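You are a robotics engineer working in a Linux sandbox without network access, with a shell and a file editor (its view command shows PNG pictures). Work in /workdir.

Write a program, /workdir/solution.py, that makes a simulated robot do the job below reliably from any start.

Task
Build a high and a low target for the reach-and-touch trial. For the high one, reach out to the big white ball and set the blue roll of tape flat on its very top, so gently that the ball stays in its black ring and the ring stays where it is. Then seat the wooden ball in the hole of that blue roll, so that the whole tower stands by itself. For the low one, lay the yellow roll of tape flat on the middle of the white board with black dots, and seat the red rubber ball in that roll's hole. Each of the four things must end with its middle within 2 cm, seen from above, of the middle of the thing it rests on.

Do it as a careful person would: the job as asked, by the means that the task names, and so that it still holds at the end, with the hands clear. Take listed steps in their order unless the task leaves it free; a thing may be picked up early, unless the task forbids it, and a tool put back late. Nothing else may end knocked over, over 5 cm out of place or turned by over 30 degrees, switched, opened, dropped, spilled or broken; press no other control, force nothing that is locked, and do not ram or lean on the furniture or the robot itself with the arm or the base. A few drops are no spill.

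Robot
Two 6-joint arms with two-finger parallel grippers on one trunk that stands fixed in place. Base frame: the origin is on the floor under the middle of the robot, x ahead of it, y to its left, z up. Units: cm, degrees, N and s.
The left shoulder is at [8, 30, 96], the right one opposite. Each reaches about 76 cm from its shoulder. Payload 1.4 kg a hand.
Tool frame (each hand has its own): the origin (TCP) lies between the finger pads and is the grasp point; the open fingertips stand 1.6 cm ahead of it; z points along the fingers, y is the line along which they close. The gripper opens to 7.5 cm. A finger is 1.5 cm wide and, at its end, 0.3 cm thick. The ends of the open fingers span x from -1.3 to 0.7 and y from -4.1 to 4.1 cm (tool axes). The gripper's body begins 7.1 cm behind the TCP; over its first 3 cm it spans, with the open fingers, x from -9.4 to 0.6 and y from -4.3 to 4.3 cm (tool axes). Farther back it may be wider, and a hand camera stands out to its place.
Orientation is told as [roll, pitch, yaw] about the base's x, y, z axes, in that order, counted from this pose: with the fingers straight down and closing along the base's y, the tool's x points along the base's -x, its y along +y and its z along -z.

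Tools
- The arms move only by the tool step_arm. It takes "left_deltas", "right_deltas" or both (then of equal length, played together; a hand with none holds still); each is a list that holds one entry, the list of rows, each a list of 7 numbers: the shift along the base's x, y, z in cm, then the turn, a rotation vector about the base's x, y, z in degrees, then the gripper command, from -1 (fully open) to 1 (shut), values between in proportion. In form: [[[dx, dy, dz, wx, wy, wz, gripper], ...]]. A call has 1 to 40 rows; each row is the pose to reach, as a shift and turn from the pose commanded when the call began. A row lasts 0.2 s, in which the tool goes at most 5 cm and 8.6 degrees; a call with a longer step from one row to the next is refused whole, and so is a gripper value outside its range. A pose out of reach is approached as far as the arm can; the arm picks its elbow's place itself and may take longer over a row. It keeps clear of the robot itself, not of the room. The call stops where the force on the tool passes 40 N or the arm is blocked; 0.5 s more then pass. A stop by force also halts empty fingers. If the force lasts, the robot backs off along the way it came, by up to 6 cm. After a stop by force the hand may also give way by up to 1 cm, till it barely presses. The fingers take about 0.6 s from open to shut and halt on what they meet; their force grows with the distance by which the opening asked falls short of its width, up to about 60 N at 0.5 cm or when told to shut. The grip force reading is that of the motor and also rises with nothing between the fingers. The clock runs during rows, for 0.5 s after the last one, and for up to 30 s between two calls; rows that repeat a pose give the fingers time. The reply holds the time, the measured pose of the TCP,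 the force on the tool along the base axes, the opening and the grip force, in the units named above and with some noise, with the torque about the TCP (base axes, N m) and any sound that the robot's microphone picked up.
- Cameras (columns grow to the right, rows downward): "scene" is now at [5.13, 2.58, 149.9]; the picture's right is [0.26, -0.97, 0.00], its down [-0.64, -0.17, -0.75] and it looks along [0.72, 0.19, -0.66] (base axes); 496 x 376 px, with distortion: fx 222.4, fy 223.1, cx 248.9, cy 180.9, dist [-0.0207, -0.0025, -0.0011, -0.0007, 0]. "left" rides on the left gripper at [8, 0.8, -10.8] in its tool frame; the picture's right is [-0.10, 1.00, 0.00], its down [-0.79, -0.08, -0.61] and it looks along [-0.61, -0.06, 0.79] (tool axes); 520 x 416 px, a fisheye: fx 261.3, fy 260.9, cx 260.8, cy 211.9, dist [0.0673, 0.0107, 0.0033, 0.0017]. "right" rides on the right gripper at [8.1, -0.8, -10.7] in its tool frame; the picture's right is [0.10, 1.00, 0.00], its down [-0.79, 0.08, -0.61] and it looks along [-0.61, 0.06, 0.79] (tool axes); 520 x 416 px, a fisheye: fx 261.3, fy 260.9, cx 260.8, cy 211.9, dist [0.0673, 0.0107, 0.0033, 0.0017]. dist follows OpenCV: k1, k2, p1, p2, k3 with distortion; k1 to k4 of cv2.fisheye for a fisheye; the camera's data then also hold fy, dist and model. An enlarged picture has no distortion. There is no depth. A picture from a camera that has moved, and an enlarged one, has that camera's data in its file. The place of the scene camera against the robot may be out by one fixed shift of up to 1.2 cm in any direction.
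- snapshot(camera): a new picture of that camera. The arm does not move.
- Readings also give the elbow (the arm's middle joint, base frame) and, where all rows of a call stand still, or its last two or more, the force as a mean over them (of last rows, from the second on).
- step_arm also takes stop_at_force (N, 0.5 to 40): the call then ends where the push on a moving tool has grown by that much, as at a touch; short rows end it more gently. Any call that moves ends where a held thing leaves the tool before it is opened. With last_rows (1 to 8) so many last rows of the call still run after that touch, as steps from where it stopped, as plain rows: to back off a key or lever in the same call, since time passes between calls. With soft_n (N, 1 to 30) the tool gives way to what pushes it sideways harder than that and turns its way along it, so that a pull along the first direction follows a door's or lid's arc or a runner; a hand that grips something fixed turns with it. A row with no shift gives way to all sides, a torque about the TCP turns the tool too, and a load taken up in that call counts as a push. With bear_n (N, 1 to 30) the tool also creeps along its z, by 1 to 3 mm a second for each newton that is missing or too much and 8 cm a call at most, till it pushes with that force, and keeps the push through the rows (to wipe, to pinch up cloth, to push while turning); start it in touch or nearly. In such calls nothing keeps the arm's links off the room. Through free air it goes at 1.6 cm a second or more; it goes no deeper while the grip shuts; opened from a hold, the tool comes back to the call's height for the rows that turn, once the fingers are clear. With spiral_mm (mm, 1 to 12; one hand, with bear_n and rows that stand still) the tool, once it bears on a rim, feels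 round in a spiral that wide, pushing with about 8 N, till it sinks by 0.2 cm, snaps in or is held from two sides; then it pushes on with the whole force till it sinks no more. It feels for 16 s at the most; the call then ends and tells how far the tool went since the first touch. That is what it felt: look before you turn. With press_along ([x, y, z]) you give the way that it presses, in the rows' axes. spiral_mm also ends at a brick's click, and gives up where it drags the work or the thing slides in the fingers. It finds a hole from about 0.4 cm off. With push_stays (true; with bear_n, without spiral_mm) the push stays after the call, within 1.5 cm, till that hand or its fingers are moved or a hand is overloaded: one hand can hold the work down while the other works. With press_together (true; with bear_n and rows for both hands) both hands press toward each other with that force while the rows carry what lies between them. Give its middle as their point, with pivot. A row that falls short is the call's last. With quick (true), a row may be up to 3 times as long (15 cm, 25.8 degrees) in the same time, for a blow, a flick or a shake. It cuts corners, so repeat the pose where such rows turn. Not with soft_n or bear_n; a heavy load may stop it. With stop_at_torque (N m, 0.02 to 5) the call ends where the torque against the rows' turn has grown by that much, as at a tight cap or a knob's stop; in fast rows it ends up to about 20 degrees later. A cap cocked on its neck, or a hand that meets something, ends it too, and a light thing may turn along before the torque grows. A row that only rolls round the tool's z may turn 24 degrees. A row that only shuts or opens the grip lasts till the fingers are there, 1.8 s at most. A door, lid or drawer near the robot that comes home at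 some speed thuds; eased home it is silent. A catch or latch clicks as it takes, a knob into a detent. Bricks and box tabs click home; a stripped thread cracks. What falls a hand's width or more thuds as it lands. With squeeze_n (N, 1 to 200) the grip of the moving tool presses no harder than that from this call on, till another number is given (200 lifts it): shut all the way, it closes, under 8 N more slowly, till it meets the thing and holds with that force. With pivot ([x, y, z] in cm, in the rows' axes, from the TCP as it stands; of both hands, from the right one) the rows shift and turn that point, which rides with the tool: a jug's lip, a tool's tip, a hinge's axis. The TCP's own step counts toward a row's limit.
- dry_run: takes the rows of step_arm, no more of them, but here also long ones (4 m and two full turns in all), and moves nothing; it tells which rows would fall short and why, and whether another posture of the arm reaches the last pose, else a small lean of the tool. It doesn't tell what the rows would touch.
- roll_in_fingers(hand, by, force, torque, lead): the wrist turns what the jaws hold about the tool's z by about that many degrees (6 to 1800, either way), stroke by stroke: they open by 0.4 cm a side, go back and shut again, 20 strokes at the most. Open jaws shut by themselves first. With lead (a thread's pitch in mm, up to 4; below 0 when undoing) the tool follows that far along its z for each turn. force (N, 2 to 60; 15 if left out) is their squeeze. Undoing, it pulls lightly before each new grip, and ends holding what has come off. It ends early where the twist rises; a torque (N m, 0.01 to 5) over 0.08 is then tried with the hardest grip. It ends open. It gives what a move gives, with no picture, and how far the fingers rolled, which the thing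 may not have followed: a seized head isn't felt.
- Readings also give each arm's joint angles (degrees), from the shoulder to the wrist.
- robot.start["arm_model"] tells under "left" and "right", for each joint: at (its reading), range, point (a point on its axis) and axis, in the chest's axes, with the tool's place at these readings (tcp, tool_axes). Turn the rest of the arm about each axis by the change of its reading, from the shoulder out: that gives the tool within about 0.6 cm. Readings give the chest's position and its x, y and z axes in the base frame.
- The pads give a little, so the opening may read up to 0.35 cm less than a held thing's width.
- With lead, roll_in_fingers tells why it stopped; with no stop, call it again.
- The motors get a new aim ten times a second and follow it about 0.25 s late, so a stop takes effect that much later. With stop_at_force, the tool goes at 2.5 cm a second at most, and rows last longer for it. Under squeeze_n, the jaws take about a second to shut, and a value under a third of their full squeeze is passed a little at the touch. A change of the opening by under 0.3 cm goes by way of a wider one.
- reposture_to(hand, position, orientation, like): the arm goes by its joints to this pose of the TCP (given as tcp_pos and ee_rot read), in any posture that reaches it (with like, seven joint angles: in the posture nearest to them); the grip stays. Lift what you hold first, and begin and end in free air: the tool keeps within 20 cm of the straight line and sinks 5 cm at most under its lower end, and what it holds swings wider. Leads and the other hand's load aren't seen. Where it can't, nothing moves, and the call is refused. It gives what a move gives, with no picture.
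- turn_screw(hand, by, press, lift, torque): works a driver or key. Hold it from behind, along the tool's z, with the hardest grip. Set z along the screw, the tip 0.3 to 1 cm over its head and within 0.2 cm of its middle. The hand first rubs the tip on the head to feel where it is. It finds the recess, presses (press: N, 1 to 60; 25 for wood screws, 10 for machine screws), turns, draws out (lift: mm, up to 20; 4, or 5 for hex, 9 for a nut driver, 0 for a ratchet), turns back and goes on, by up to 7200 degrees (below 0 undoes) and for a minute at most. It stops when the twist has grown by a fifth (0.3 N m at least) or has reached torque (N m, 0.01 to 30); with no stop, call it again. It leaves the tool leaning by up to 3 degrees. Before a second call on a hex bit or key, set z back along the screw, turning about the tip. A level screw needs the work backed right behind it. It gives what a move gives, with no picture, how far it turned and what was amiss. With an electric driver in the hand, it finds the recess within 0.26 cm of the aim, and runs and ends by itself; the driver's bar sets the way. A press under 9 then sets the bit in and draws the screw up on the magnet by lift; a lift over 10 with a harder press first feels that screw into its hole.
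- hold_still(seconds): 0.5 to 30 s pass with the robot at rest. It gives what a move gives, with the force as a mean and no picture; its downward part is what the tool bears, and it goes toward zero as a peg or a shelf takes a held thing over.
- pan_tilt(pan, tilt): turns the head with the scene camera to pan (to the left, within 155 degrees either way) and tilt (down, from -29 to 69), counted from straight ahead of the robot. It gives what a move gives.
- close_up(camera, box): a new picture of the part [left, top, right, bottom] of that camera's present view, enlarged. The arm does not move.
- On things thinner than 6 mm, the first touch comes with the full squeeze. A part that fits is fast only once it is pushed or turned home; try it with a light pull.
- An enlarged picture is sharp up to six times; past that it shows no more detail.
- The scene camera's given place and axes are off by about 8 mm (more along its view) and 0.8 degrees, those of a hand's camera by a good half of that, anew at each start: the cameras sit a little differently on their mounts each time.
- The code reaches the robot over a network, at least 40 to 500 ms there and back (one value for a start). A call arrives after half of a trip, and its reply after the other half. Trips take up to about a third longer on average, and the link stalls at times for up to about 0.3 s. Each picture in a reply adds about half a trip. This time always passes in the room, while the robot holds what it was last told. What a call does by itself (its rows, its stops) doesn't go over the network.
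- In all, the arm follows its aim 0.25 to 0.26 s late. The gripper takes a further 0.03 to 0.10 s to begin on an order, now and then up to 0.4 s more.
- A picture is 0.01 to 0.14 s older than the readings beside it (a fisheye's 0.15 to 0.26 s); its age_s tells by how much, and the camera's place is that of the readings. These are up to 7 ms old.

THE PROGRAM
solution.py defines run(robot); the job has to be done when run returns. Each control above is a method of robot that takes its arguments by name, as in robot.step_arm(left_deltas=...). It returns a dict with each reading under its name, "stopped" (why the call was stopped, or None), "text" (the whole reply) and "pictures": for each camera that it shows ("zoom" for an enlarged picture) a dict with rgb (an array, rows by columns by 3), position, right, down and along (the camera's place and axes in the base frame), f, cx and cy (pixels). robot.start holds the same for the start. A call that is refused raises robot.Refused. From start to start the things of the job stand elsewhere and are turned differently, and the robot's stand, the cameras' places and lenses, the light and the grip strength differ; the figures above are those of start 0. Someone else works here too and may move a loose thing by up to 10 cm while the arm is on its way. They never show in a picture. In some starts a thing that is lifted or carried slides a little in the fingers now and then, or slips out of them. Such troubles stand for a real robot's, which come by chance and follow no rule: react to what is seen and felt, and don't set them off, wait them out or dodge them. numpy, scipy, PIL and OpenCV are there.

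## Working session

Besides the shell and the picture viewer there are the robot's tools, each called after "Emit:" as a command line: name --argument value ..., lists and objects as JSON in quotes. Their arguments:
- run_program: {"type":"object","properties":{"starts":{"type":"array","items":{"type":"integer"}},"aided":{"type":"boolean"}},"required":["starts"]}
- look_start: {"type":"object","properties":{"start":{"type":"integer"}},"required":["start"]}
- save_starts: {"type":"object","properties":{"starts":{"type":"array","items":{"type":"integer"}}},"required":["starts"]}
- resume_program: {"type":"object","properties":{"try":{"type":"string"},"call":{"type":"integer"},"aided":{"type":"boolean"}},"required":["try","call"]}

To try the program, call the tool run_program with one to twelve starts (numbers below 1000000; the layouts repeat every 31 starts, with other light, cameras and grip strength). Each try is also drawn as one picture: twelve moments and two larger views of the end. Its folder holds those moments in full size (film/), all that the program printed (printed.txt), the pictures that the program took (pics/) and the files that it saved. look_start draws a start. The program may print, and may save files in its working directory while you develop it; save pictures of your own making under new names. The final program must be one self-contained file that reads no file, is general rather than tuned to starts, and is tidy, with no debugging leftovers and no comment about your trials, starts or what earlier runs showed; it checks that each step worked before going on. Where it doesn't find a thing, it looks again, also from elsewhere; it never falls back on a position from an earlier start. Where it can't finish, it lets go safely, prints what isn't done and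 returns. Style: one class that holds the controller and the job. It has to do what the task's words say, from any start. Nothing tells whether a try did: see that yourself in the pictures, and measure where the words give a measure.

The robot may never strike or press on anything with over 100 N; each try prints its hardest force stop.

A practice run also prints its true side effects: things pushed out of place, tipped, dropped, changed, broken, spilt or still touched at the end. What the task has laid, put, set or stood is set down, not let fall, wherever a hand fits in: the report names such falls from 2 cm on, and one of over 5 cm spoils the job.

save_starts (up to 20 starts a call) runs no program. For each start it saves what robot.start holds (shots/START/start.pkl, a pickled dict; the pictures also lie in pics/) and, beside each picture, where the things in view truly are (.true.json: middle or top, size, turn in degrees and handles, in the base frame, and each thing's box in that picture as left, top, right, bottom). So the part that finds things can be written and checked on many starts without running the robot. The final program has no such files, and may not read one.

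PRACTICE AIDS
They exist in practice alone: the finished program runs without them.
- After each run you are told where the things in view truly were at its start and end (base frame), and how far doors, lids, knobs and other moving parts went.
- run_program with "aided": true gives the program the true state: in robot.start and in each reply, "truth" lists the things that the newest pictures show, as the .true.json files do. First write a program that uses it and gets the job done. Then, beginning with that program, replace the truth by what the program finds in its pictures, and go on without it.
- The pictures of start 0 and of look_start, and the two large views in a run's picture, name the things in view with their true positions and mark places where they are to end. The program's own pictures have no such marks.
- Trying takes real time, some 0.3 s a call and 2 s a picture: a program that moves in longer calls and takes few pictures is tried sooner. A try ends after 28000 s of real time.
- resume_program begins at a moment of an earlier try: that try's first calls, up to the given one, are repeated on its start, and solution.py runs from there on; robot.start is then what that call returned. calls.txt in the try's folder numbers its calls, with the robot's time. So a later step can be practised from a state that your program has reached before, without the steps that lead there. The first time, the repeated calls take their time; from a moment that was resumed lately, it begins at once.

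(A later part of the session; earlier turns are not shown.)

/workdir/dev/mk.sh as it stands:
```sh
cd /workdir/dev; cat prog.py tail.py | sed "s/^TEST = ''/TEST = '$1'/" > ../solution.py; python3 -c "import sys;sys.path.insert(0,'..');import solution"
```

Emit:
run_program --starts '[200,201,202,203,204,205,206,207,208,209,210,211]'

```text
start 200: the program ran to its end; ended at 287 s after 176 calls; force stops 0; side effects: none; picture: runs/024_start200/film.png
truly, at the start (base frame, cm): insulating tape middle [50.8, -10.8, 85.9], turned -20.0 degrees; white ball middle [71.0, -17.0, 90.2], turned -90.0 degrees; wooden ball middle [45.0, -2.0, 87.5], turned -90.0 degrees; insulating tape middle [51.1, 23.9, 85.9], turned 119.0 degrees; dot calibration board middle [54.0, 8.0, 85.3], turned -90.0 degrees; red ball middle [42.0, 25.0, 88.0], turned -90.0 degrees; speed dial middle [62.8, 27.0, 91.0], turned to -50.0 degrees (shut -50.0, open 50.0); turntable switch middle [62.2, 42.0, 90.5], turned to -25.0 degrees (shut -25.0, open 25.0); rubber ball ring middle [71.0, -17.0, 85.7], turned -90.0 degrees; touch probe middle [46.0, 58.9, 86.0], turned -90.0 degrees; touch meter switch middle [63.3, 12.8, 91.0], turned to 25.0 degrees (shut -25.0, open 25.0); zero button middle [62.9, 3.5, 90.9], slid to -0.0 (shut 0.0, open 0.4)
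truly, at the end (base frame, cm): insulating tape middle [70.8, -17.0, 95.9], turned -28.0 degrees; white ball middle [71.0, -17.0, 90.2], turned -90.0 degrees; wooden ball middle [70.7, -17.0, 98.6], turned -107.0 degrees; insulating tape middle [53.8, 7.9, 86.5], turned 113.0 degrees; dot calibration board middle [54.0, 8.0, 85.3], turned -90.0 degrees; red ball middle [53.8, 7.9, 89.9], turned -104.0 degrees; touch probe middle [46.0, 58.9, 86.0], turned -90.0 degrees; turntable switch middle [62.2, 42.0, 90.5], turned to -25.0 degrees (shut -25.0, open 25.0); speed dial middle [62.8, 27.0, 91.0], turned to -50.0 degrees (shut -50.0, open 50.0); reset button middle [73.0, 53.5, 89.9], slid to -0.0 (shut 0.0, open 0.4); roll timer switch middle [72.3, 60.5, 90.0], turned to -25.0 degrees (shut -25.0, open 25.0); touch meter switch middle [63.3, 12.8, 91.0], turned to 25.0 degrees (shut -25.0, open 25.0)
truly, parts that move: speed dial turns from -50 (shut) to 50 (open) degrees: -50 at the start, -50 to -50 on the way, -50 at the end; turntable switch turns from -25 (shut) to 25 (open) degrees: -25 at the start, -25 to -25 on the way, -25 at the end; touch meter switch turns from -25 (shut) to 25 (open) degrees: 25 at the start, 25 to 25 on the way, 25 at the end; zero button slides from 0 (shut) to 4 (open) mm: -0 at the start, -0 to -0 on the way, -0 at the end; reset button slides from 0 (shut) to 4 (open) mm: -0 at the start, -0 to -0 on the way, -0 at the end; roll timer switch turns from -25 (shut) to 25 (open) degrees: -25 at the start, -25 to -25 on the way, -25 at the end; touch meter cup slides from -1 (shut) to 6 (open) mm: 0 at the start, 0 to 0 on the way, 0 at the end; turntable platter turns from 0 (shut) to 360 (open) degrees: 0 at the start, 0 to 0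 on the way, 0 at the end
Trouble: the yellow roll slipped out of the fingers.

start 201: the program ran to its end; ended at 289 s after 144 calls; force stops 0; side effects: none; picture: runs/024_start201/film.png
truly, at the start (base frame, cm): insulating tape middle [55.3, -15.0, 85.9], turned -146.0 degrees; white ball middle [66.0, -17.0, 90.2], turned -90.0 degrees; wooden ball middle [40.0, -2.0, 87.5], turned -90.0 degrees; insulating tape middle [51.3, 25.3, 85.9], turned 72.0 degrees; dot calibration board middle [49.0, 8.0, 85.3], turned -90.0 degrees; red ball middle [37.0, 25.0, 88.0], turned -90.0 degrees; speed dial middle [57.8, 27.0, 91.0], turned to -50.0 degrees (shut -50.0, open 50.0); turntable switch middle [57.2, 42.0, 90.5], turned to -25.0 degrees (shut -25.0, open 25.0); rubber ball ring middle [66.0, -17.0, 85.7], turned -90.0 degrees; touch meter switch middle [58.3, 12.8, 91.0], turned to 25.0 degrees (shut -25.0, open 25.0); touch probe middle [41.0, 58.9, 86.0], turned -90.0 degrees; zero button middle [57.9, 3.5, 90.9], slid to -0.0 (shut 0.0, open 0.4); turntable platter middle [72.5, 33.2, 90.6], turned to 0.0 degrees (shut 0.0, open 360.0); reset button middle [68.0, 53.5, 89.9], slid to -0.0 (shut 0.0, open 0.4)
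truly, at the end (base frame, cm): insulating tape middle [65.9, -17.0, 95.9], turned -161.0 degrees; white ball middle [66.0, -17.0, 90.2], turned -90.0 degrees; wooden ball middle [65.8, -16.9, 98.6], turned -118.0 degrees; insulating tape middle [48.9, 8.1, 86.5], turned 16.0 degrees; dot calibration board middle [49.0, 8.0, 85.3], turned -90.0 degrees; red ball middle [48.9, 8.1, 89.9], turned -112.0 degrees; touch probe middle [41.0, 58.9, 86.0], turned -90.0 degrees; speed dial middle [57.8, 27.0, 91.0], turned to -50.0 degrees (shut -50.0, open 50.0); reset button middle [68.0, 53.5, 89.9], slid to -0.0 (shut 0.0, open 0.4); touch meter switch middle [58.3, 12.8, 91.0], turned to 25.0 degrees (shut -25.0, open 25.0); turntable platter middle [72.5, 33.2, 90.6], turned to 0.0 degrees (shut 0.0, open 360.0); rubber ball ring middle [66.0, -17.0, 85.7], turned -90.0 degrees
truly, parts that move: speed dial turns from -50 (shut) to 50 (open) degrees: -50 at the start, -50 to -50 on the way, -50 at the end; turntable switch turns from -25 (shut) to 25 (open) degrees: -25 at the start, -25 to -25 on the way, -25 at the end; touch meter switch turns from -25 (shut) to 25 (open) degrees: 25 at the start, 25 to 25 on the way, 25 at the end; zero button slides from 0 (shut) to 4 (open) mm: -0 at the start, -0 to -0 on the way, -0 at the end; turntable platter turns from 0 (shut) to 360 (open) degrees: 0 at the start, 0 to 0 on the way, 0 at the end; reset button slides from 0 (shut) to 4 (open) mm: -0 at the start, -0 to -0 on the way, -0 at the end; roll timer switch turns from -25 (shut) to 25 (open) degrees: -25 at the start, -25 to -25 on the way, -25 at the end; touch meter cup slides from -1 (shut) to 6 (open) mm: 0 at the start, 0 to 0 on the way, 0 at the end

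start 202: the program ran to its end; ended at 401 s after 237 calls; force stops 0; side effects: none; picture: runs/024_start202/film.png
truly, at the start (base frame, cm): insulating tape middle [44.8, -15.3, 85.9], turned 64.0 degrees; white ball middle [66.0, -22.0, 90.2], turned -90.0 degrees; wooden ball middle [40.0, -7.0, 87.5], turned -90.0 degrees; insulating tape middle [50.1, 20.0, 85.9], turned 44.0 degrees; dot calibration board middle [49.0, 3.0, 85.3], turned -90.0 degrees; red ball middle [37.0, 20.0, 88.0], turned -90.0 degrees; speed dial middle [57.8, 22.0, 91.0], turned to -50.0 degrees (shut -50.0, open 50.0); rubber ball ring middle [66.0, -22.0, 85.7], turned -90.0 degrees; touch probe middle [41.0, 53.9, 86.0], turned -90.0 degrees; touch meter switch middle [58.3, 7.8, 91.0], turned to 25.0 degrees (shut -25.0, open 25.0); turntable platter middle [72.5, 28.2, 90.6], turned to 0.0 degrees (shut 0.0, open 360.0); zero button middle [57.9, -1.5, 90.9], slid to -0.0 (shut 0.0, open 0.4); reset button middle [68.0, 48.5, 89.9], slid to -0.0 (shut 0.0, open 0.4); roll timer switch middle [67.3, 55.5, 90.0], turned to -25.0 degrees (shut -25.0, open 25.0); touch meter cup middle [71.0, 3.0, 92.0], slid to 0.0 (shut -0.1, open 0.6)
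truly, at the end (base frame, cm): insulating tape middle [66.0, -22.1, 95.9], turned 86.0 degrees; white ball middle [66.0, -22.0, 90.2], turned -90.0 degrees; wooden ball middle [66.1, -22.1, 98.6], turned -110.0 degrees; insulating tape middle [40.8, 4.5, 86.5], turned 36.0 degrees; dot calibration board middle [40.9, 4.5, 85.3], turned -92.0 degrees; red ball middle [40.8, 4.5, 89.9], turned -113.0 degrees; touch probe middle [41.0, 53.9, 86.0], turned -90.0 degrees; turntable switch middle [57.2, 37.0, 90.5], turned to -25.0 degrees (shut -25.0, open 25.0); speed dial middle [57.8, 22.0, 91.0], turned to -50.0 degrees (shut -50.0, open 50.0); reset button middle [68.0, 48.5, 89.9], slid to -0.0 (shut 0.0, open 0.4); roll timer switch middle [67.3, 55.5, 90.0], turned to -25.0 degrees (shut -25.0, open 25.0); rubber ball ring middle [66.0, -22.0, 85.7], turned -90.0 degrees; turntable platter middle [72.5, 28.2, 90.6], turned to 0.0 degrees (shut 0.0, open 360.0); blue ball middle [60.2, 77.5, 88.2], turned -90.0 degrees
truly, parts that move: speed dial turns from -50 (shut) to 50 (open) degrees: -50 at the start, -50 to -50 on the way, -50 at the end; touch meter switch turns from -25 (shut) to 25 (open) degrees: 25 at the start, 25 to 25 on the way, 25 at the end; turntable platter turns from 0 (shut) to 360 (open) degrees: 0 at the start, 0 to 0 on the way, 0 at the end; zero button slides from 0 (shut) to 4 (open) mm: -0 at the start, -0 to -0 on the way, -0 at the end; reset button slides from 0 (shut) to 4 (open) mm: -0 at the start, -0 to -0 on the way, -0 at the end; roll timer switch turns from -25 (shut) to 25 (open) degrees: -25 at the start, -25 to -25 on the way, -25 at the end; touch meter cup slides from -1 (shut) to 6 (open) mm: 0 at the start, 0 to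 0 on the way, 0 at the end; turntable switch turns from -25 (shut) to 25 (open) degrees: -25 at the start, -25 to -25 on the way, -25 at the end
Trouble: the blue roll slipped out of the fingers.
Trouble: the blue roll slipped out of the fingers.

start 203: the program ran to its end; ended at 245 s after 140 calls; force stops 0; side effects: none; picture: runs/024_start203/film.png
truly, at the start (base frame, cm): insulating tape middle [51.4, -10.6, 85.9], turned -21.0 degrees; white ball middle [71.0, -17.0, 90.2], turned -90.0 degrees; wooden ball middle [45.0, -2.0, 87.5], turned -90.0 degrees; insulating tape middle [56.0, 22.5, 85.9], turned 158.0 degrees; dot calibration board middle [54.0, 8.0, 85.3], turned -90.0 degrees; red ball middle [42.0, 25.0, 88.0], turned -90.0 degrees; speed dial middle [62.8, 27.0, 91.0], turned to -50.0 degrees (shut -50.0, open 50.0); rubber ball ring middle [71.0, -17.0, 85.7], turned -90.0 degrees; turntable switch middle [62.2, 42.0, 90.5], turned to -25.0 degrees (shut -25.0, open 25.0); touch probe middle [46.0, 58.9, 86.0], turned -90.0 degrees; touch meter switch middle [63.3, 12.8, 91.0], turned to 25.0 degrees (shut -25.0, open 25.0); zero button middle [62.9, 3.5, 90.9], slid to -0.0 (shut 0.0, open 0.4)
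truly, at the end (base frame, cm): insulating tape middle [71.0, -17.0, 95.9], turned -35.0 degrees; white ball middle [71.0, -17.0, 90.2], turned -90.0 degrees; wooden ball middle [71.0, -17.0, 98.6], turned -110.0 degrees; insulating tape middle [53.9, 8.1, 86.5], turned 121.0 degrees; dot calibration board middle [54.0, 8.0, 85.3], turned -90.0 degrees; red ball middle [53.9, 8.1, 89.9], turned -105.0 degrees; touch probe middle [46.0, 58.9, 86.0], turned -90.0 degrees; turntable switch middle [62.2, 42.0, 90.5], turned to -25.0 degrees (shut -25.0, open 25.0); speed dial middle [62.8, 27.0, 91.0], turned to -50.0 degrees (shut -50.0, open 50.0); reset button middle [73.0, 53.5, 89.9], slid to -0.0 (shut 0.0, open 0.4); roll timer switch middle [72.3, 60.5, 90.0], turned to -25.0 degrees (shut -25.0, open 25.0); touch meter switch middle [63.3, 12.8, 91.0], turned to 25.0 degrees (shut -25.0, open 25.0)
truly, parts that move: speed dial turns from -50 (shut) to 50 (open) degrees: -50 at the start, -50 to -50 on the way, -50 at the end; turntable switch turns from -25 (shut) to 25 (open) degrees: -25 at the start, -25 to -25 on the way, -25 at the end; touch meter switch turns from -25 (shut) to 25 (open) degrees: 25 at the start, 25 to 25 on the way, 25 at the end; zero button slides from 0 (shut) to 4 (open) mm: -0 at the start, -0 to -0 on the way, -0 at the end; reset button slides from 0 (shut) to 4 (open) mm: -0 at the start, -0 to -0 on the way, -0 at the end; roll timer switch turns from -25 (shut) to 25 (open) degrees: -25 at the start, -25 to -25 on the way, -25 at the end; touch meter cup slides from -1 (shut) to 6 (open) mm: 0 at the start, 0 to 0 on the way, 0 at the end; turntable platter turns from 0 (shut) to 360 (open) degrees: 0 at the start, 0 to 0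 on the way, 0 at the end

start 204: the program ran to its end; ended at 348 s after 155 calls; force stops 0; side effects: none; picture: runs/024_start204/film.png
truly, at the start (base frame, cm): insulating tape middle [60.3, -25.4, 85.9], turned -134.0 degrees; white ball middle [71.0, -27.0, 90.2], turned -90.0 degrees; wooden ball middle [45.0, -12.0, 87.5], turned -90.0 degrees; insulating tape middle [50.4, 14.1, 85.9], turned 106.0 degrees; dot calibration board middle [54.0, -2.0, 85.3], turned -90.0 degrees; red ball middle [42.0, 15.0, 88.0], turned -90.0 degrees; turntable switch middle [62.2, 32.0, 90.5], turned to -25.0 degrees (shut -25.0, open 25.0); touch probe middle [46.0, 48.9, 86.0], turned -90.0 degrees; speed dial middle [62.8, 17.0, 91.0], turned to -50.0 degrees (shut -50.0, open 50.0); rubber ball ring middle [71.0, -27.0, 85.7], turned -90.0 degrees; zero button middle [62.9, -6.5, 90.9], slid to -0.0 (shut 0.0, open 0.4); touch meter switch middle [63.3, 2.8, 91.0], turned to 25.0 degrees (shut -25.0, open 25.0); reset button middle [73.0, 43.5, 89.9], slid to -0.0 (shut 0.0, open 0.4); turntable platter middle [77.5, 23.2, 90.6], turned to 0.0 degrees (shut 0.0, open 360.0); roll timer switch middle [72.3, 50.5, 90.0], turned to -25.0 degrees (shut -25.0, open 25.0)
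truly, at the end (base frame, cm): insulating tape middle [71.0, -27.0, 95.9], turned -171.0 degrees; white ball middle [71.0, -27.0, 90.2], turned -90.0 degrees; wooden ball middle [71.1, -27.0, 98.6], turned -110.0 degrees; insulating tape middle [54.0, -2.0, 86.5], turned 86.0 degrees; dot calibration board middle [54.0, -2.0, 85.3], turned -90.0 degrees; red ball middle [54.0, -2.0, 89.9], turned -112.0 degrees; touch probe middle [46.0, 48.9, 86.0], turned -90.0 degrees; turntable switch middle [62.2, 32.0, 90.5], turned to -25.0 degrees (shut -25.0, open 25.0); roll timer switch middle [72.3, 50.5, 90.0], turned to -25.0 degrees (shut -25.0, open 25.0); reset button middle [73.0, 43.5, 89.9], slid to -0.0 (shut 0.0, open 0.4); speed dial middle [62.8, 17.0, 91.0], turned to -50.0 degrees (shut -50.0, open 50.0); rubber ball ring middle [71.0, -27.0, 85.7], turned -90.0 degrees; blue ball middle [65.2, 72.5, 88.2], turned -90.0 degrees
truly, parts that move: turntable switch turns from -25 (shut) to 25 (open) degrees: -25 at the start, -25 to -25 on the way, -25 at the end; speed dial turns from -50 (shut) to 50 (open) degrees: -50 at the start, -50 to -50 on the way, -50 at the end; zero button slides from 0 (shut) to 4 (open) mm: -0 at the start, -0 to -0 on the way, -0 at the end; touch meter switch turns from -25 (shut) to 25 (open) degrees: 25 at the start, 25 to 25 on the way, 25 at the end; reset button slides from 0 (shut) to 4 (open) mm: -0 at the start, -0 to -0 on the way, -0 at the end; turntable platter turns from 0 (shut) to 360 (open) degrees: 0 at the start, 0 to 0 on the way, 0 at the end; roll timer switch turns from -25 (shut) to 25 (open) degrees: -25 at the start, -25 to -25 on the way, -25 at the end; touch meter cup slides from -1 (shut) to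 6 (open) mm: 0 at the start, 0 to 0 on the way, 0 at the end
Trouble: the yellow roll slipped out of the fingers.

start 205: the program ran to its end; ended at 337 s after 198 calls; force stops 0; side effects: none; picture: runs/024_start205/film.png
truly, at the start (base frame, cm): insulating tape middle [55.0, -15.6, 85.9], turned 98.0 degrees; white ball middle [71.0, -22.0, 90.2], turned -90.0 degrees; wooden ball middle [45.0, -7.0, 87.5], turned -90.0 degrees; insulating tape middle [56.3, 18.0, 85.9], turned 169.0 degrees; dot calibration board middle [54.0, 3.0, 85.3], turned -90.0 degrees; red ball middle [42.0, 20.0, 88.0], turned -90.0 degrees; turntable switch middle [62.2, 37.0, 90.5], turned to -25.0 degrees (shut -25.0, open 25.0); speed dial middle [62.8, 22.0, 91.0], turned to -50.0 degrees (shut -50.0, open 50.0); touch probe middle [46.0, 53.9, 86.0], turned -90.0 degrees; rubber ball ring middle [71.0, -22.0, 85.7], turned -90.0 degrees; touch meter switch middle [63.3, 7.8, 91.0], turned to 25.0 degrees (shut -25.0, open 25.0); zero button middle [62.9, -1.5, 90.9], slid to -0.0 (shut 0.0, open 0.4); turntable platter middle [77.5, 28.2, 90.6], turned to 0.0 degrees (shut 0.0, open 360.0); reset button middle [73.0, 48.5, 89.9], slid to -0.0 (shut 0.0, open 0.4); roll timer switch middle [72.3, 55.5, 90.0], turned to -25.0 degrees (shut -25.0, open 25.0)
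truly, at the end (base frame, cm): insulating tape middle [71.0, -22.1, 95.9], turned 53.0 degrees; white ball middle [71.0, -22.0, 90.2], turned -90.0 degrees; wooden ball middle [71.0, -22.1, 98.6], turned -109.0 degrees; insulating tape middle [49.0, 3.8, 86.5], turned 124.0 degrees; dot calibration board middle [49.0, 3.7, 85.3], turned -91.0 degrees; red ball middle [49.0, 3.8, 89.9], turned -104.0 degrees; touch probe middle [46.0, 53.9, 86.0], turned -90.0 degrees; speed dial middle [62.8, 22.0, 91.0], turned to -50.0 degrees (shut -50.0, open 50.0); reset button middle [73.0, 48.5, 89.9], slid to -0.0 (shut 0.0, open 0.4)
truly, parts that move: turntable switch turns from -25 (shut) to 25 (open) degrees: -25 at the start, -25 to -25 on the way, -25 at the end; speed dial turns from -50 (shut) to 50 (open) degrees: -50 at the start, -50 to -50 on the way, -50 at the end; touch meter switch turns from -25 (shut) to 25 (open) degrees: 25 at the start, 25 to 25 on the way, 25 at the end; zero button slides from 0 (shut) to 4 (open) mm: -0 at the start, -0 to -0 on the way, -0 at the end; turntable platter turns from 0 (shut) to 360 (open) degrees: 0 at the start, 0 to 0 on the way, 0 at the end; reset button slides from 0 (shut) to 4 (open) mm: -0 at the start, -0 to -0 on the way, -0 at the end; roll timer switch turns from -25 (shut) to 25 (open) degrees: -25 at the start, -25 to -25 on the way, -25 at the end; touch meter cup slides from -1 (shut) to 6 (open) mm: 0 at the start, 0 to 0 on the way, 0 at the end
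Trouble: the right hand does not get to its aim.

start 206: the program ran to its end; ended at 263 s after 138 calls; force stops 0; side effects: none; picture: runs/024_start206/film.png
truly, at the start (base frame, cm): insulating tape middle [55.2, -17.3, 85.9], turned 146.0 degrees; white ball middle [71.0, -22.0, 90.2], turned -90.0 degrees; wooden ball middle [45.0, -7.0, 87.5], turned -90.0 degrees; insulating tape middle [51.5, 16.4, 85.9], turned 6.0 degrees; dot calibration board middle [54.0, 3.0, 85.3], turned -90.0 degrees; red ball middle [42.0, 20.0, 88.0], turned -90.0 degrees; turntable switch middle [62.2, 37.0, 90.5], turned to -25.0 degrees (shut -25.0, open 25.0); speed dial middle [62.8, 22.0, 91.0], turned to -50.0 degrees (shut -50.0, open 50.0); touch probe middle [46.0, 53.9, 86.0], turned -90.0 degrees; rubber ball ring middle [71.0, -22.0, 85.7], turned -90.0 degrees; touch meter switch middle [63.3, 7.8, 91.0], turned to 25.0 degrees (shut -25.0, open 25.0); zero button middle [62.9, -1.5, 90.9], slid to -0.0 (shut 0.0, open 0.4); turntable platter middle [77.5, 28.2, 90.6], turned to 0.0 degrees (shut 0.0, open 360.0); reset button middle [73.0, 48.5, 89.9], slid to -0.0 (shut 0.0, open 0.4); roll timer switch middle [72.3, 55.5, 90.0], turned to -25.0 degrees (shut -25.0, open 25.0)
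truly, at the end (base frame, cm): insulating tape middle [71.1, -21.9, 95.9], turned 118.0 degrees; white ball middle [71.0, -22.0, 90.2], turned -90.0 degrees; wooden ball middle [71.1, -21.9, 98.6], turned -109.0 degrees; insulating tape middle [53.9, 3.0, 86.5], turned -32.0 degrees; dot calibration board middle [54.0, 3.0, 85.3], turned -90.0 degrees; red ball middle [53.9, 3.0, 89.9], turned -106.0 degrees; touch probe middle [46.0, 53.9, 86.0], turned -90.0 degrees; speed dial middle [62.8, 22.0, 91.0], turned to -50.0 degrees (shut -50.0, open 50.0); reset button middle [73.0, 48.5, 89.9], slid to -0.0 (shut 0.0, open 0.4)
truly, parts that move: turntable switch turns from -25 (shut) to 25 (open) degrees: -25 at the start, -25 to -25 on the way, -25 at the end; speed dial turns from -50 (shut) to 50 (open) degrees: -50 at the start, -50 to -50 on the way, -50 at the end; touch meter switch turns from -25 (shut) to 25 (open) degrees: 25 at the start, 25 to 25 on the way, 25 at the end; zero button slides from 0 (shut) to 4 (open) mm: -0 at the start, -0 to -0 on the way, -0 at the end; turntable platter turns from 0 (shut) to 360 (open) degrees: 0 at the start, 0 to 0 on the way, 0 at the end; reset button slides from 0 (shut) to 4 (open) mm: -0 at the start, -0 to -0 on the way, -0 at the end; roll timer switch turns from -25 (shut) to 25 (open) degrees: -25 at the start, -25 to -25 on the way, -25 at the end; touch meter cup slides from -1 (shut) to 6 (open) mm: 0 at the start, 0 to 0 on the way, 0 at the end

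start 207: the program ran to its end; ended at 275 s after 141 calls; force stops 0; side effects: none; picture: runs/024_start207/film.png
truly, at the start (base frame, cm): insulating tape middle [49.2, -16.1, 85.9], turned 106.0 degrees; white ball middle [71.0, -22.0, 90.2], turned -90.0 degrees; wooden ball middle [45.0, -7.0, 87.5], turned -90.0 degrees; insulating tape middle [50.7, 20.3, 85.9], turned 1.0 degrees; dot calibration board middle [54.0, 3.0, 85.3], turned -90.0 degrees; red ball middle [42.0, 20.0, 88.0], turned -90.0 degrees; turntable switch middle [62.2, 37.0, 90.5], turned to -25.0 degrees (shut -25.0, open 25.0); speed dial middle [62.8, 22.0, 91.0], turned to -50.0 degrees (shut -50.0, open 50.0); touch probe middle [46.0, 53.9, 86.0], turned -90.0 degrees; rubber ball ring middle [71.0, -22.0, 85.7], turned -90.0 degrees; touch meter switch middle [63.3, 7.8, 91.0], turned to 25.0 degrees (shut -25.0, open 25.0); zero button middle [62.9, -1.5, 90.9], slid to -0.0 (shut 0.0, open 0.4); turntable platter middle [77.5, 28.2, 90.6], turned to 0.0 degrees (shut 0.0, open 360.0); reset button middle [73.0, 48.5, 89.9], slid to -0.0 (shut 0.0, open 0.4); roll timer switch middle [72.3, 55.5, 90.0], turned to -25.0 degrees (shut -25.0, open 25.0)
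truly, at the end (base frame, cm): insulating tape middle [71.0, -22.0, 95.9], turned 91.0 degrees; white ball middle [71.0, -22.0, 90.2], turned -90.0 degrees; wooden ball middle [71.0, -22.0, 98.6], turned -116.0 degrees; insulating tape middle [53.8, 3.0, 86.5], turned -7.0 degrees; dot calibration board middle [54.0, 3.0, 85.3], turned -90.0 degrees; red ball middle [53.8, 3.0, 89.9], turned -105.0 degrees; touch probe middle [46.0, 53.9, 86.0], turned -90.0 degrees; turntable switch middle [62.2, 37.0, 90.5], turned to -25.0 degrees (shut -25.0, open 25.0); speed dial middle [62.8, 22.0, 91.0], turned to -50.0 degrees (shut -50.0, open 50.0); reset button middle [73.0, 48.5, 89.9], slid to -0.0 (shut 0.0, open 0.4); roll timer switch middle [72.3, 55.5, 90.0], turned to -25.0 degrees (shut -25.0, open 25.0); rubber ball ring middle [71.0, -22.0, 85.7], turned -90.0 degrees
truly, parts that move: turntable switch turns from -25 (shut) to 25 (open) degrees: -25 at the start, -25 to -25 on the way, -25 at the end; speed dial turns from -50 (shut) to 50 (open) degrees: -50 at the start, -50 to -50 on the way, -50 at the end; touch meter switch turns from -25 (shut) to 25 (open) degrees: 25 at the start, 25 to 25 on the way, 25 at the end; zero button slides from 0 (shut) to 4 (open) mm: -0 at the start, -0 to -0 on the way, -0 at the end; turntable platter turns from 0 (shut) to 360 (open) degrees: 0 at the start, 0 to 0 on the way, 0 at the end; reset button slides from 0 (shut) to 4 (open) mm: -0 at the start, -0 to -0 on the way, -0 at the end; roll timer switch turns from -25 (shut) to 25 (open) degrees: -25 at the start, -25 to -25 on the way, -25 at the end; touch meter cup slides from -1 (shut) to 6 (open) mm: 0 at the start, 0 to 0 on the way, 0 at the end

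start 208: the program ran to its end; ended at 256 s after 143 calls; force stops 0; side effects: none; picture: runs/024_start208/film.png
truly, at the start (base frame, cm): insulating tape middle [57.7, -6.3, 85.9], turned 78.0 degrees; white ball middle [66.0, -17.0, 90.2], turned -90.0 degrees; wooden ball middle [40.0, -2.0, 87.5], turned -90.0 degrees; insulating tape middle [45.6, 21.5, 85.9], turned -85.0 degrees; dot calibration board middle [49.0, 8.0, 85.3], turned -90.0 degrees; red ball middle [37.0, 25.0, 88.0], turned -90.0 degrees; speed dial middle [57.8, 27.0, 91.0], turned to -50.0 degrees (shut -50.0, open 50.0); rubber ball ring middle [66.0, -17.0, 85.7], turned -90.0 degrees; touch meter switch middle [58.3, 12.8, 91.0], turned to 25.0 degrees (shut -25.0, open 25.0); touch probe middle [41.0, 58.9, 86.0], turned -90.0 degrees; zero button middle [57.9, 3.5, 90.9], slid to -0.0 (shut 0.0, open 0.4); turntable platter middle [72.5, 33.2, 90.6], turned to 0.0 degrees (shut 0.0, open 360.0); reset button middle [68.0, 53.5, 89.9], slid to -0.0 (shut 0.0, open 0.4)
truly, at the end (base frame, cm): insulating tape middle [66.0, -17.0, 95.9], turned 70.0 degrees; white ball middle [66.0, -17.0, 90.2], turned -90.0 degrees; wooden ball middle [66.0, -17.1, 98.6], turned -111.0 degrees; insulating tape middle [48.9, 8.1, 86.5], turned -108.0 degrees; dot calibration board middle [49.0, 8.0, 85.3], turned -90.0 degrees; red ball middle [48.9, 8.1, 89.9], turned -105.0 degrees; touch probe middle [41.0, 58.9, 86.0], turned -90.0 degrees; turntable switch middle [57.2, 42.0, 90.5], turned to -25.0 degrees (shut -25.0, open 25.0); speed dial middle [57.8, 27.0, 91.0], turned to -50.0 degrees (shut -50.0, open 50.0); reset button middle [68.0, 53.5, 89.9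], slid to -0.0 (shut 0.0, open 0.4); roll timer switch middle [67.3, 60.5, 90.0], turned to -25.0 degrees (shut -25.0, open 25.0); touch meter switch middle [58.3, 12.8, 91.0], turned to 25.0 degrees (shut -25.0, open 25.0); turntable platter middle [72.5, 33.2, 90.6], turned to 0.0 degrees (shut 0.0, open 360.0); rubber ball ring middle [66.0, -17.0, 85.7], turned -90.0 degrees
truly, parts that move: speed dial turns from -50 (shut) to 50 (open) degrees: -50 at the start, -50 to -50 on the way, -50 at the end; touch meter switch turns from -25 (shut) to 25 (open) degrees: 25 at the start, 25 to 25 on the way, 25 at the end; zero button slides from 0 (shut) to 4 (open) mm: -0 at the start, -0 to -0 on the way, -0 at the end; turntable platter turns from 0 (shut) to 360 (open) degrees: 0 at the start, 0 to 0 on the way, 0 at the end; reset button slides from 0 (shut) to 4 (open) mm: -0 at the start, -0 to -0 on the way, -0 at the end; roll timer switch turns from -25 (shut) to 25 (open) degrees: -25 at the start, -25 to -25 on the way, -25 at the end; turntable switch turns from -25 (shut) to 25 (open) degrees: -25 at the start, -25 to -25 on the way, -25 at the end; touch meter cup slides from -1 (shut) to 6 (open) mm: 0 at the start, 0 to 0 on the way, 0 at the end

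start 209: the program ran to its end; ended at 254 s after 140 calls; force stops 0; side effects: none; picture: runs/024_start209/film.png
truly, at the start (base frame, cm): insulating tape middle [56.9, -19.2, 85.9], turned -4.0 degrees; white ball middle [71.0, -22.0, 90.2], turned -90.0 degrees; wooden ball middle [45.0, -7.0, 87.5], turned -90.0 degrees; insulating tape middle [51.2, 16.2, 85.9], turned 178.0 degrees; dot calibration board middle [54.0, 3.0, 85.3], turned -90.0 degrees; red ball middle [42.0, 20.0, 88.0], turned -90.0 degrees; turntable switch middle [62.2, 37.0, 90.5], turned to -25.0 degrees (shut -25.0, open 25.0); speed dial middle [62.8, 22.0, 91.0], turned to -50.0 degrees (shut -50.0, open 50.0); touch probe middle [46.0, 53.9, 86.0], turned -90.0 degrees; touch meter switch middle [63.3, 7.8, 91.0], turned to 25.0 degrees (shut -25.0, open 25.0); rubber ball ring middle [71.0, -22.0, 85.7], turned -90.0 degrees; zero button middle [62.9, -1.5, 90.9], slid to -0.0 (shut 0.0, open 0.4); turntable platter middle [77.5, 28.2, 90.6], turned to 0.0 degrees (shut 0.0, open 360.0); reset button middle [73.0, 48.5, 89.9], slid to -0.0 (shut 0.0, open 0.4); roll timer switch middle [72.3, 55.5, 90.0], turned to -25.0 degrees (shut -25.0, open 25.0)
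truly, at the end (base frame, cm): insulating tape middle [71.1, -21.9, 95.9], turned -19.0 degrees; white ball middle [71.0, -22.0, 90.2], turned -90.0 degrees; wooden ball middle [71.2, -21.9, 98.6], turned -108.0 degrees; insulating tape middle [53.8, 3.1, 86.5], turned 141.0 degrees; dot calibration board middle [54.0, 3.0, 85.3], turned -90.0 degrees; red ball middle [53.8, 3.1, 89.9], turned -105.0 degrees; touch probe middle [46.0, 53.9, 86.0], turned -90.0 degrees; speed dial middle [62.8, 22.0, 91.0], turned to -50.0 degrees (shut -50.0, open 50.0); reset button middle [73.0, 48.5, 89.9], slid to -0.0 (shut 0.0, open 0.4); rubber ball ring middle [71.0, -22.0, 85.7], turned -90.0 degrees
truly, parts that move: turntable switch turns from -25 (shut) to 25 (open) degrees: -25 at the start, -25 to -25 on the way, -25 at the end; speed dial turns from -50 (shut) to 50 (open) degrees: -50 at the start, -50 to -50 on the way, -50 at the end; touch meter switch turns from -25 (shut) to 25 (open) degrees: 25 at the start, 25 to 25 on the way, 25 at the end; zero button slides from 0 (shut) to 4 (open) mm: -0 at the start, -0 to -0 on the way, -0 at the end; turntable platter turns from 0 (shut) to 360 (open) degrees: 0 at the start, 0 to 0 on the way, 0 at the end; reset button slides from 0 (shut) to 4 (open) mm: -0 at the start, -0 to -0 on the way, -0 at the end; roll timer switch turns from -25 (shut) to 25 (open) degrees: -25 at the start, -25 to -25 on the way, -25 at the end; touch meter cup slides from -1 (shut) to 6 (open) mm: 0 at the start, 0 to 0 on the way, 0 at the end

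start 210: the program ran to its end; ended at 257 s after 139 calls; force stops 0; side effects: none; picture: runs/024_start210/film.png
truly, at the start (base frame, cm): insulating tape middle [46.8, -18.5, 85.9], turned 92.0 degrees; white ball middle [66.0, -22.0, 90.2], turned -90.0 degrees; wooden ball middle [40.0, -7.0, 87.5], turned -90.0 degrees; insulating tape middle [50.0, 21.1, 85.9], turned -133.0 degrees; dot calibration board middle [49.0, 3.0, 85.3], turned -90.0 degrees; red ball middle [37.0, 20.0, 88.0], turned -90.0 degrees; speed dial middle [57.8, 22.0, 91.0], turned to -50.0 degrees (shut -50.0, open 50.0); rubber ball ring middle [66.0, -22.0, 85.7], turned -90.0 degrees; touch meter switch middle [58.3, 7.8, 91.0], turned to 25.0 degrees (shut -25.0, open 25.0); touch probe middle [41.0, 53.9, 86.0], turned -90.0 degrees; turntable platter middle [72.5, 28.2, 90.6], turned to 0.0 degrees (shut 0.0, open 360.0); reset button middle [68.0, 48.5, 89.9], slid to -0.0 (shut 0.0, open 0.4); zero button middle [57.9, -1.5, 90.9], slid to -0.0 (shut 0.0, open 0.4); roll timer switch middle [67.3, 55.5, 90.0], turned to -25.0 degrees (shut -25.0, open 25.0); touch meter cup middle [71.0, 3.0, 92.0], slid to 0.0 (shut -0.1, open 0.6)
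truly, at the end (base frame, cm): insulating tape middle [66.0, -22.2, 95.9], turned 84.0 degrees; white ball middle [66.0, -22.0, 90.2], turned -90.0 degrees; wooden ball middle [66.0, -22.3, 98.6], turned -111.0 degrees; insulating tape middle [48.7, 3.0, 86.5], turned -134.0 degrees; dot calibration board middle [49.0, 3.0, 85.3], turned -90.0 degrees; red ball middle [48.7, 3.0, 89.9], turned -104.0 degrees; touch probe middle [41.0, 53.9, 86.0], turned -90.0 degrees; speed dial middle [57.8, 22.0, 91.0], turned to -50.0 degrees (shut -50.0, open 50.0); reset button middle [68.0, 48.5, 89.9], slid to -0.0 (shut 0.0, open 0.4); roll timer switch middle [67.3, 55.5, 90.0], turned to -25.0 degrees (shut -25.0, open 25.0); turntable platter middle [72.5, 28.2, 90.6], turned to 0.0 degrees (shut 0.0, open 360.0); rubber ball ring middle [66.0, -22.0, 85.7], turned -90.0 degrees; touch meter switch middle [58.3, 7.8, 91.0], turned to 25.0 degrees (shut -25.0, open 25.0); blue ball middle [60.2, 77.5, 88.2], turned -90.0 degrees
truly, parts that move: speed dial turns from -50 (shut) to 50 (open) degrees: -50 at the start, -50 to -50 on the way, -50 at the end; touch meter switch turns from -25 (shut) to 25 (open) degrees: 25 at the start, 25 to 25 on the way, 25 at the end; turntable platter turns from 0 (shut) to 360 (open) degrees: 0 at the start, 0 to 0 on the way, 0 at the end; reset button slides from 0 (shut) to 4 (open) mm: -0 at the start, -0 to -0 on the way, -0 at the end; zero button slides from 0 (shut) to 4 (open) mm: -0 at the start, -0 to -0 on the way, -0 at the end; roll timer switch turns from -25 (shut) to 25 (open) degrees: -25 at the start, -25 to -25 on the way, -25 at the end; touch meter cup slides from -1 (shut) to 6 (open) mm: 0 at the start, 0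 to 0 on the way, 0 at the end; turntable switch turns from -25 (shut) to 25 (open) degrees: -25 at the start, -25 to -25 on the way, -25 at the end

start 211: the program ran to its end; ended at 434 s after 267 calls; force stops 0; side effects: none; picture: runs/024_start211/film.png
truly, at the start (base frame, cm): insulating tape middle [52.6, -19.0, 85.9], turned -75.0 degrees; white ball middle [66.0, -22.0, 90.2], turned -90.0 degrees; wooden ball middle [40.0, -7.0, 87.5], turned -90.0 degrees; insulating tape middle [48.2, 20.6, 85.9], turned -175.0 degrees; dot calibration board middle [49.0, 3.0, 85.3], turned -90.0 degrees; red ball middle [37.0, 20.0, 88.0], turned -90.0 degrees; speed dial middle [57.8, 22.0, 91.0], turned to -50.0 degrees (shut -50.0, open 50.0); rubber ball ring middle [66.0, -22.0, 85.7], turned -90.0 degrees; touch probe middle [41.0, 53.9, 86.0], turned -90.0 degrees; touch meter switch middle [58.3, 7.8, 91.0], turned to 25.0 degrees (shut -25.0, open 25.0); turntable platter middle [72.5, 28.2, 90.6], turned to 0.0 degrees (shut 0.0, open 360.0); reset button middle [68.0, 48.5, 89.9], slid to -0.0 (shut 0.0, open 0.4); zero button middle [57.9, -1.5, 90.9], slid to -0.0 (shut 0.0, open 0.4); roll timer switch middle [67.3, 55.5, 90.0], turned to -25.0 degrees (shut -25.0, open 25.0); touch meter cup middle [71.0, 3.0, 92.0], slid to 0.0 (shut -0.1, open 0.6)
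truly, at the end (base frame, cm): insulating tape middle [66.1, -22.0, 95.9], turned -119.0 degrees; white ball middle [66.0, -22.0, 90.2], turned -90.0 degrees; wooden ball middle [66.2, -21.9, 98.6], turned -111.0 degrees; insulating tape middle [48.9, 3.2, 86.5], turned 177.0 degrees; dot calibration board middle [49.0, 3.0, 85.3], turned -90.0 degrees; red ball middle [48.9, 3.2, 89.9], turned -105.0 degrees; touch probe middle [41.0, 53.9, 86.0], turned -90.0 degrees; turntable switch middle [57.2, 37.0, 90.5], turned to -25.0 degrees (shut -25.0, open 25.0); speed dial middle [57.8, 22.0, 91.0], turned to -50.0 degrees (shut -50.0, open 50.0); reset button middle [68.0, 48.5, 89.9], slid to -0.0 (shut 0.0, open 0.4); roll timer switch middle [67.3, 55.5, 90.0], turned to -25.0 degrees (shut -25.0, open 25.0); rubber ball ring middle [66.0, -22.0, 85.7], turned -90.0 degrees; turntable platter middle [72.5, 28.2, 90.6], turned to 0.0 degrees (shut 0.0, open 360.0); touch meter switch middle [58.3, 7.8, 91.0], turned to 25.0 degrees (shut -25.0, open 25.0); blue ball middle [60.2, 77.5, 88.2], turned -90.0 degrees
truly, parts that move: speed dial turns from -50 (shut) to 50 (open) degrees: -50 at the start, -50 to -50 on the way, -50 at the end; touch meter switch turns from -25 (shut) to 25 (open) degrees: 25 at the start, 25 to 25 on the way, 25 at the end; turntable platter turns from 0 (shut) to 360 (open) degrees: 0 at the start, 0 to 0 on the way, 0 at the end; reset button slides from 0 (shut) to 4 (open) mm: -0 at the start, -0 to -0 on the way, -0 at the end; zero button slides from 0 (shut) to 4 (open) mm: -0 at the start, -0 to -0 on the way, -0 at the end; roll timer switch turns from -25 (shut) to 25 (open) degrees: -25 at the start, -25 to -25 on the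 way, -25 at the end; touch meter cup slides from -1 (shut) to 6 (open) mm: 0 at the start, 0 to 0 on the way, 0 at the end; turntable switch turns from -25 (shut) to 25 (open) degrees: -25 at the start, -25 to -25 on the way, -25 at the end
Trouble: the blue roll slipped out of the fingers.
```

View /workdir/runs/024_start202/film.png

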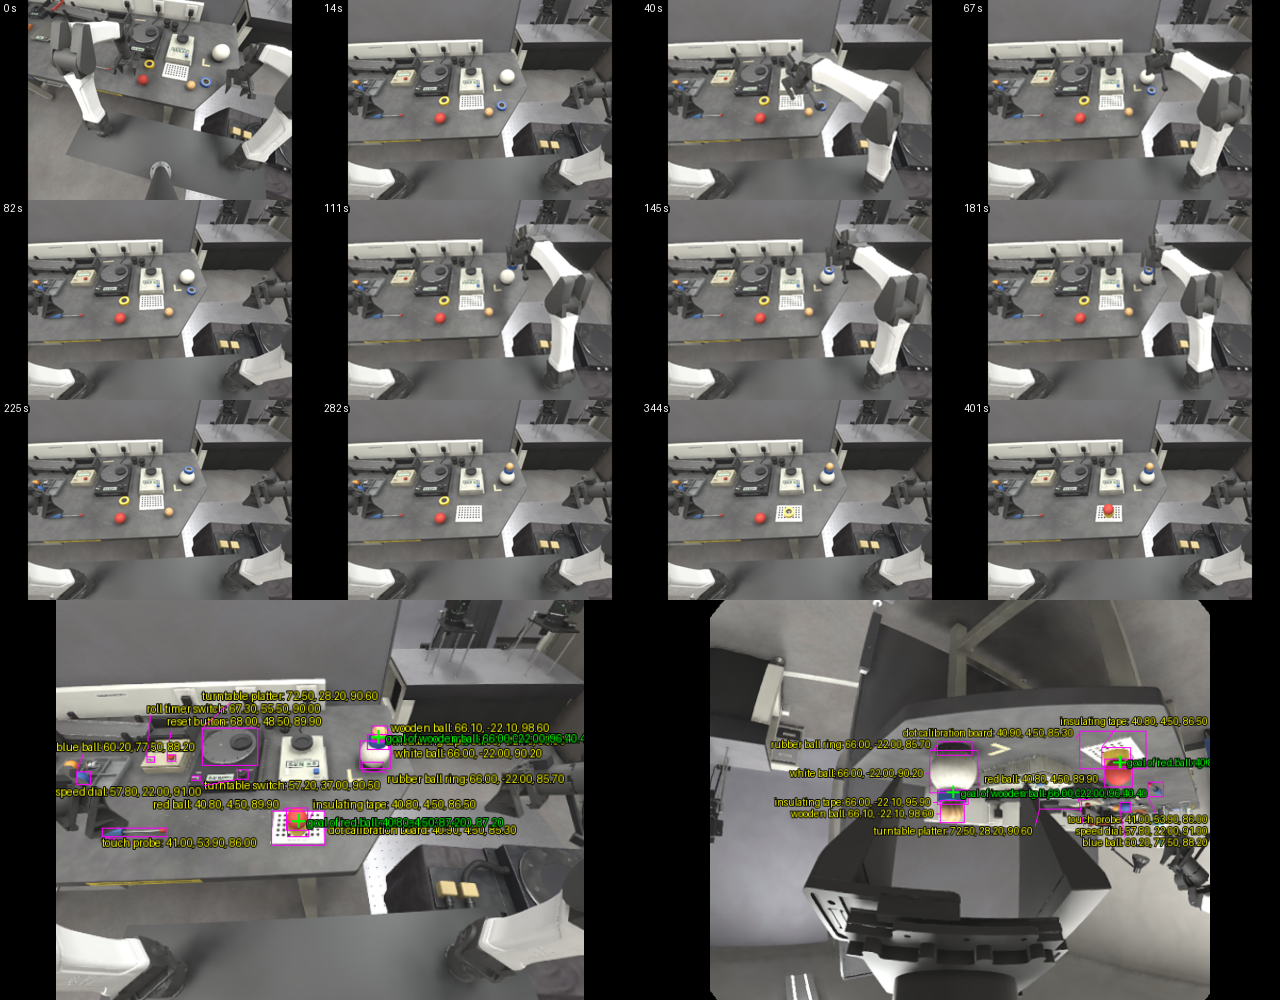

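```bash
cd /workdir && cp solution.py dev/old/final_a.py && sh dev/mk.sh && grep -n "^TEST" solution.py
```

```text
1172:TEST = ''
```

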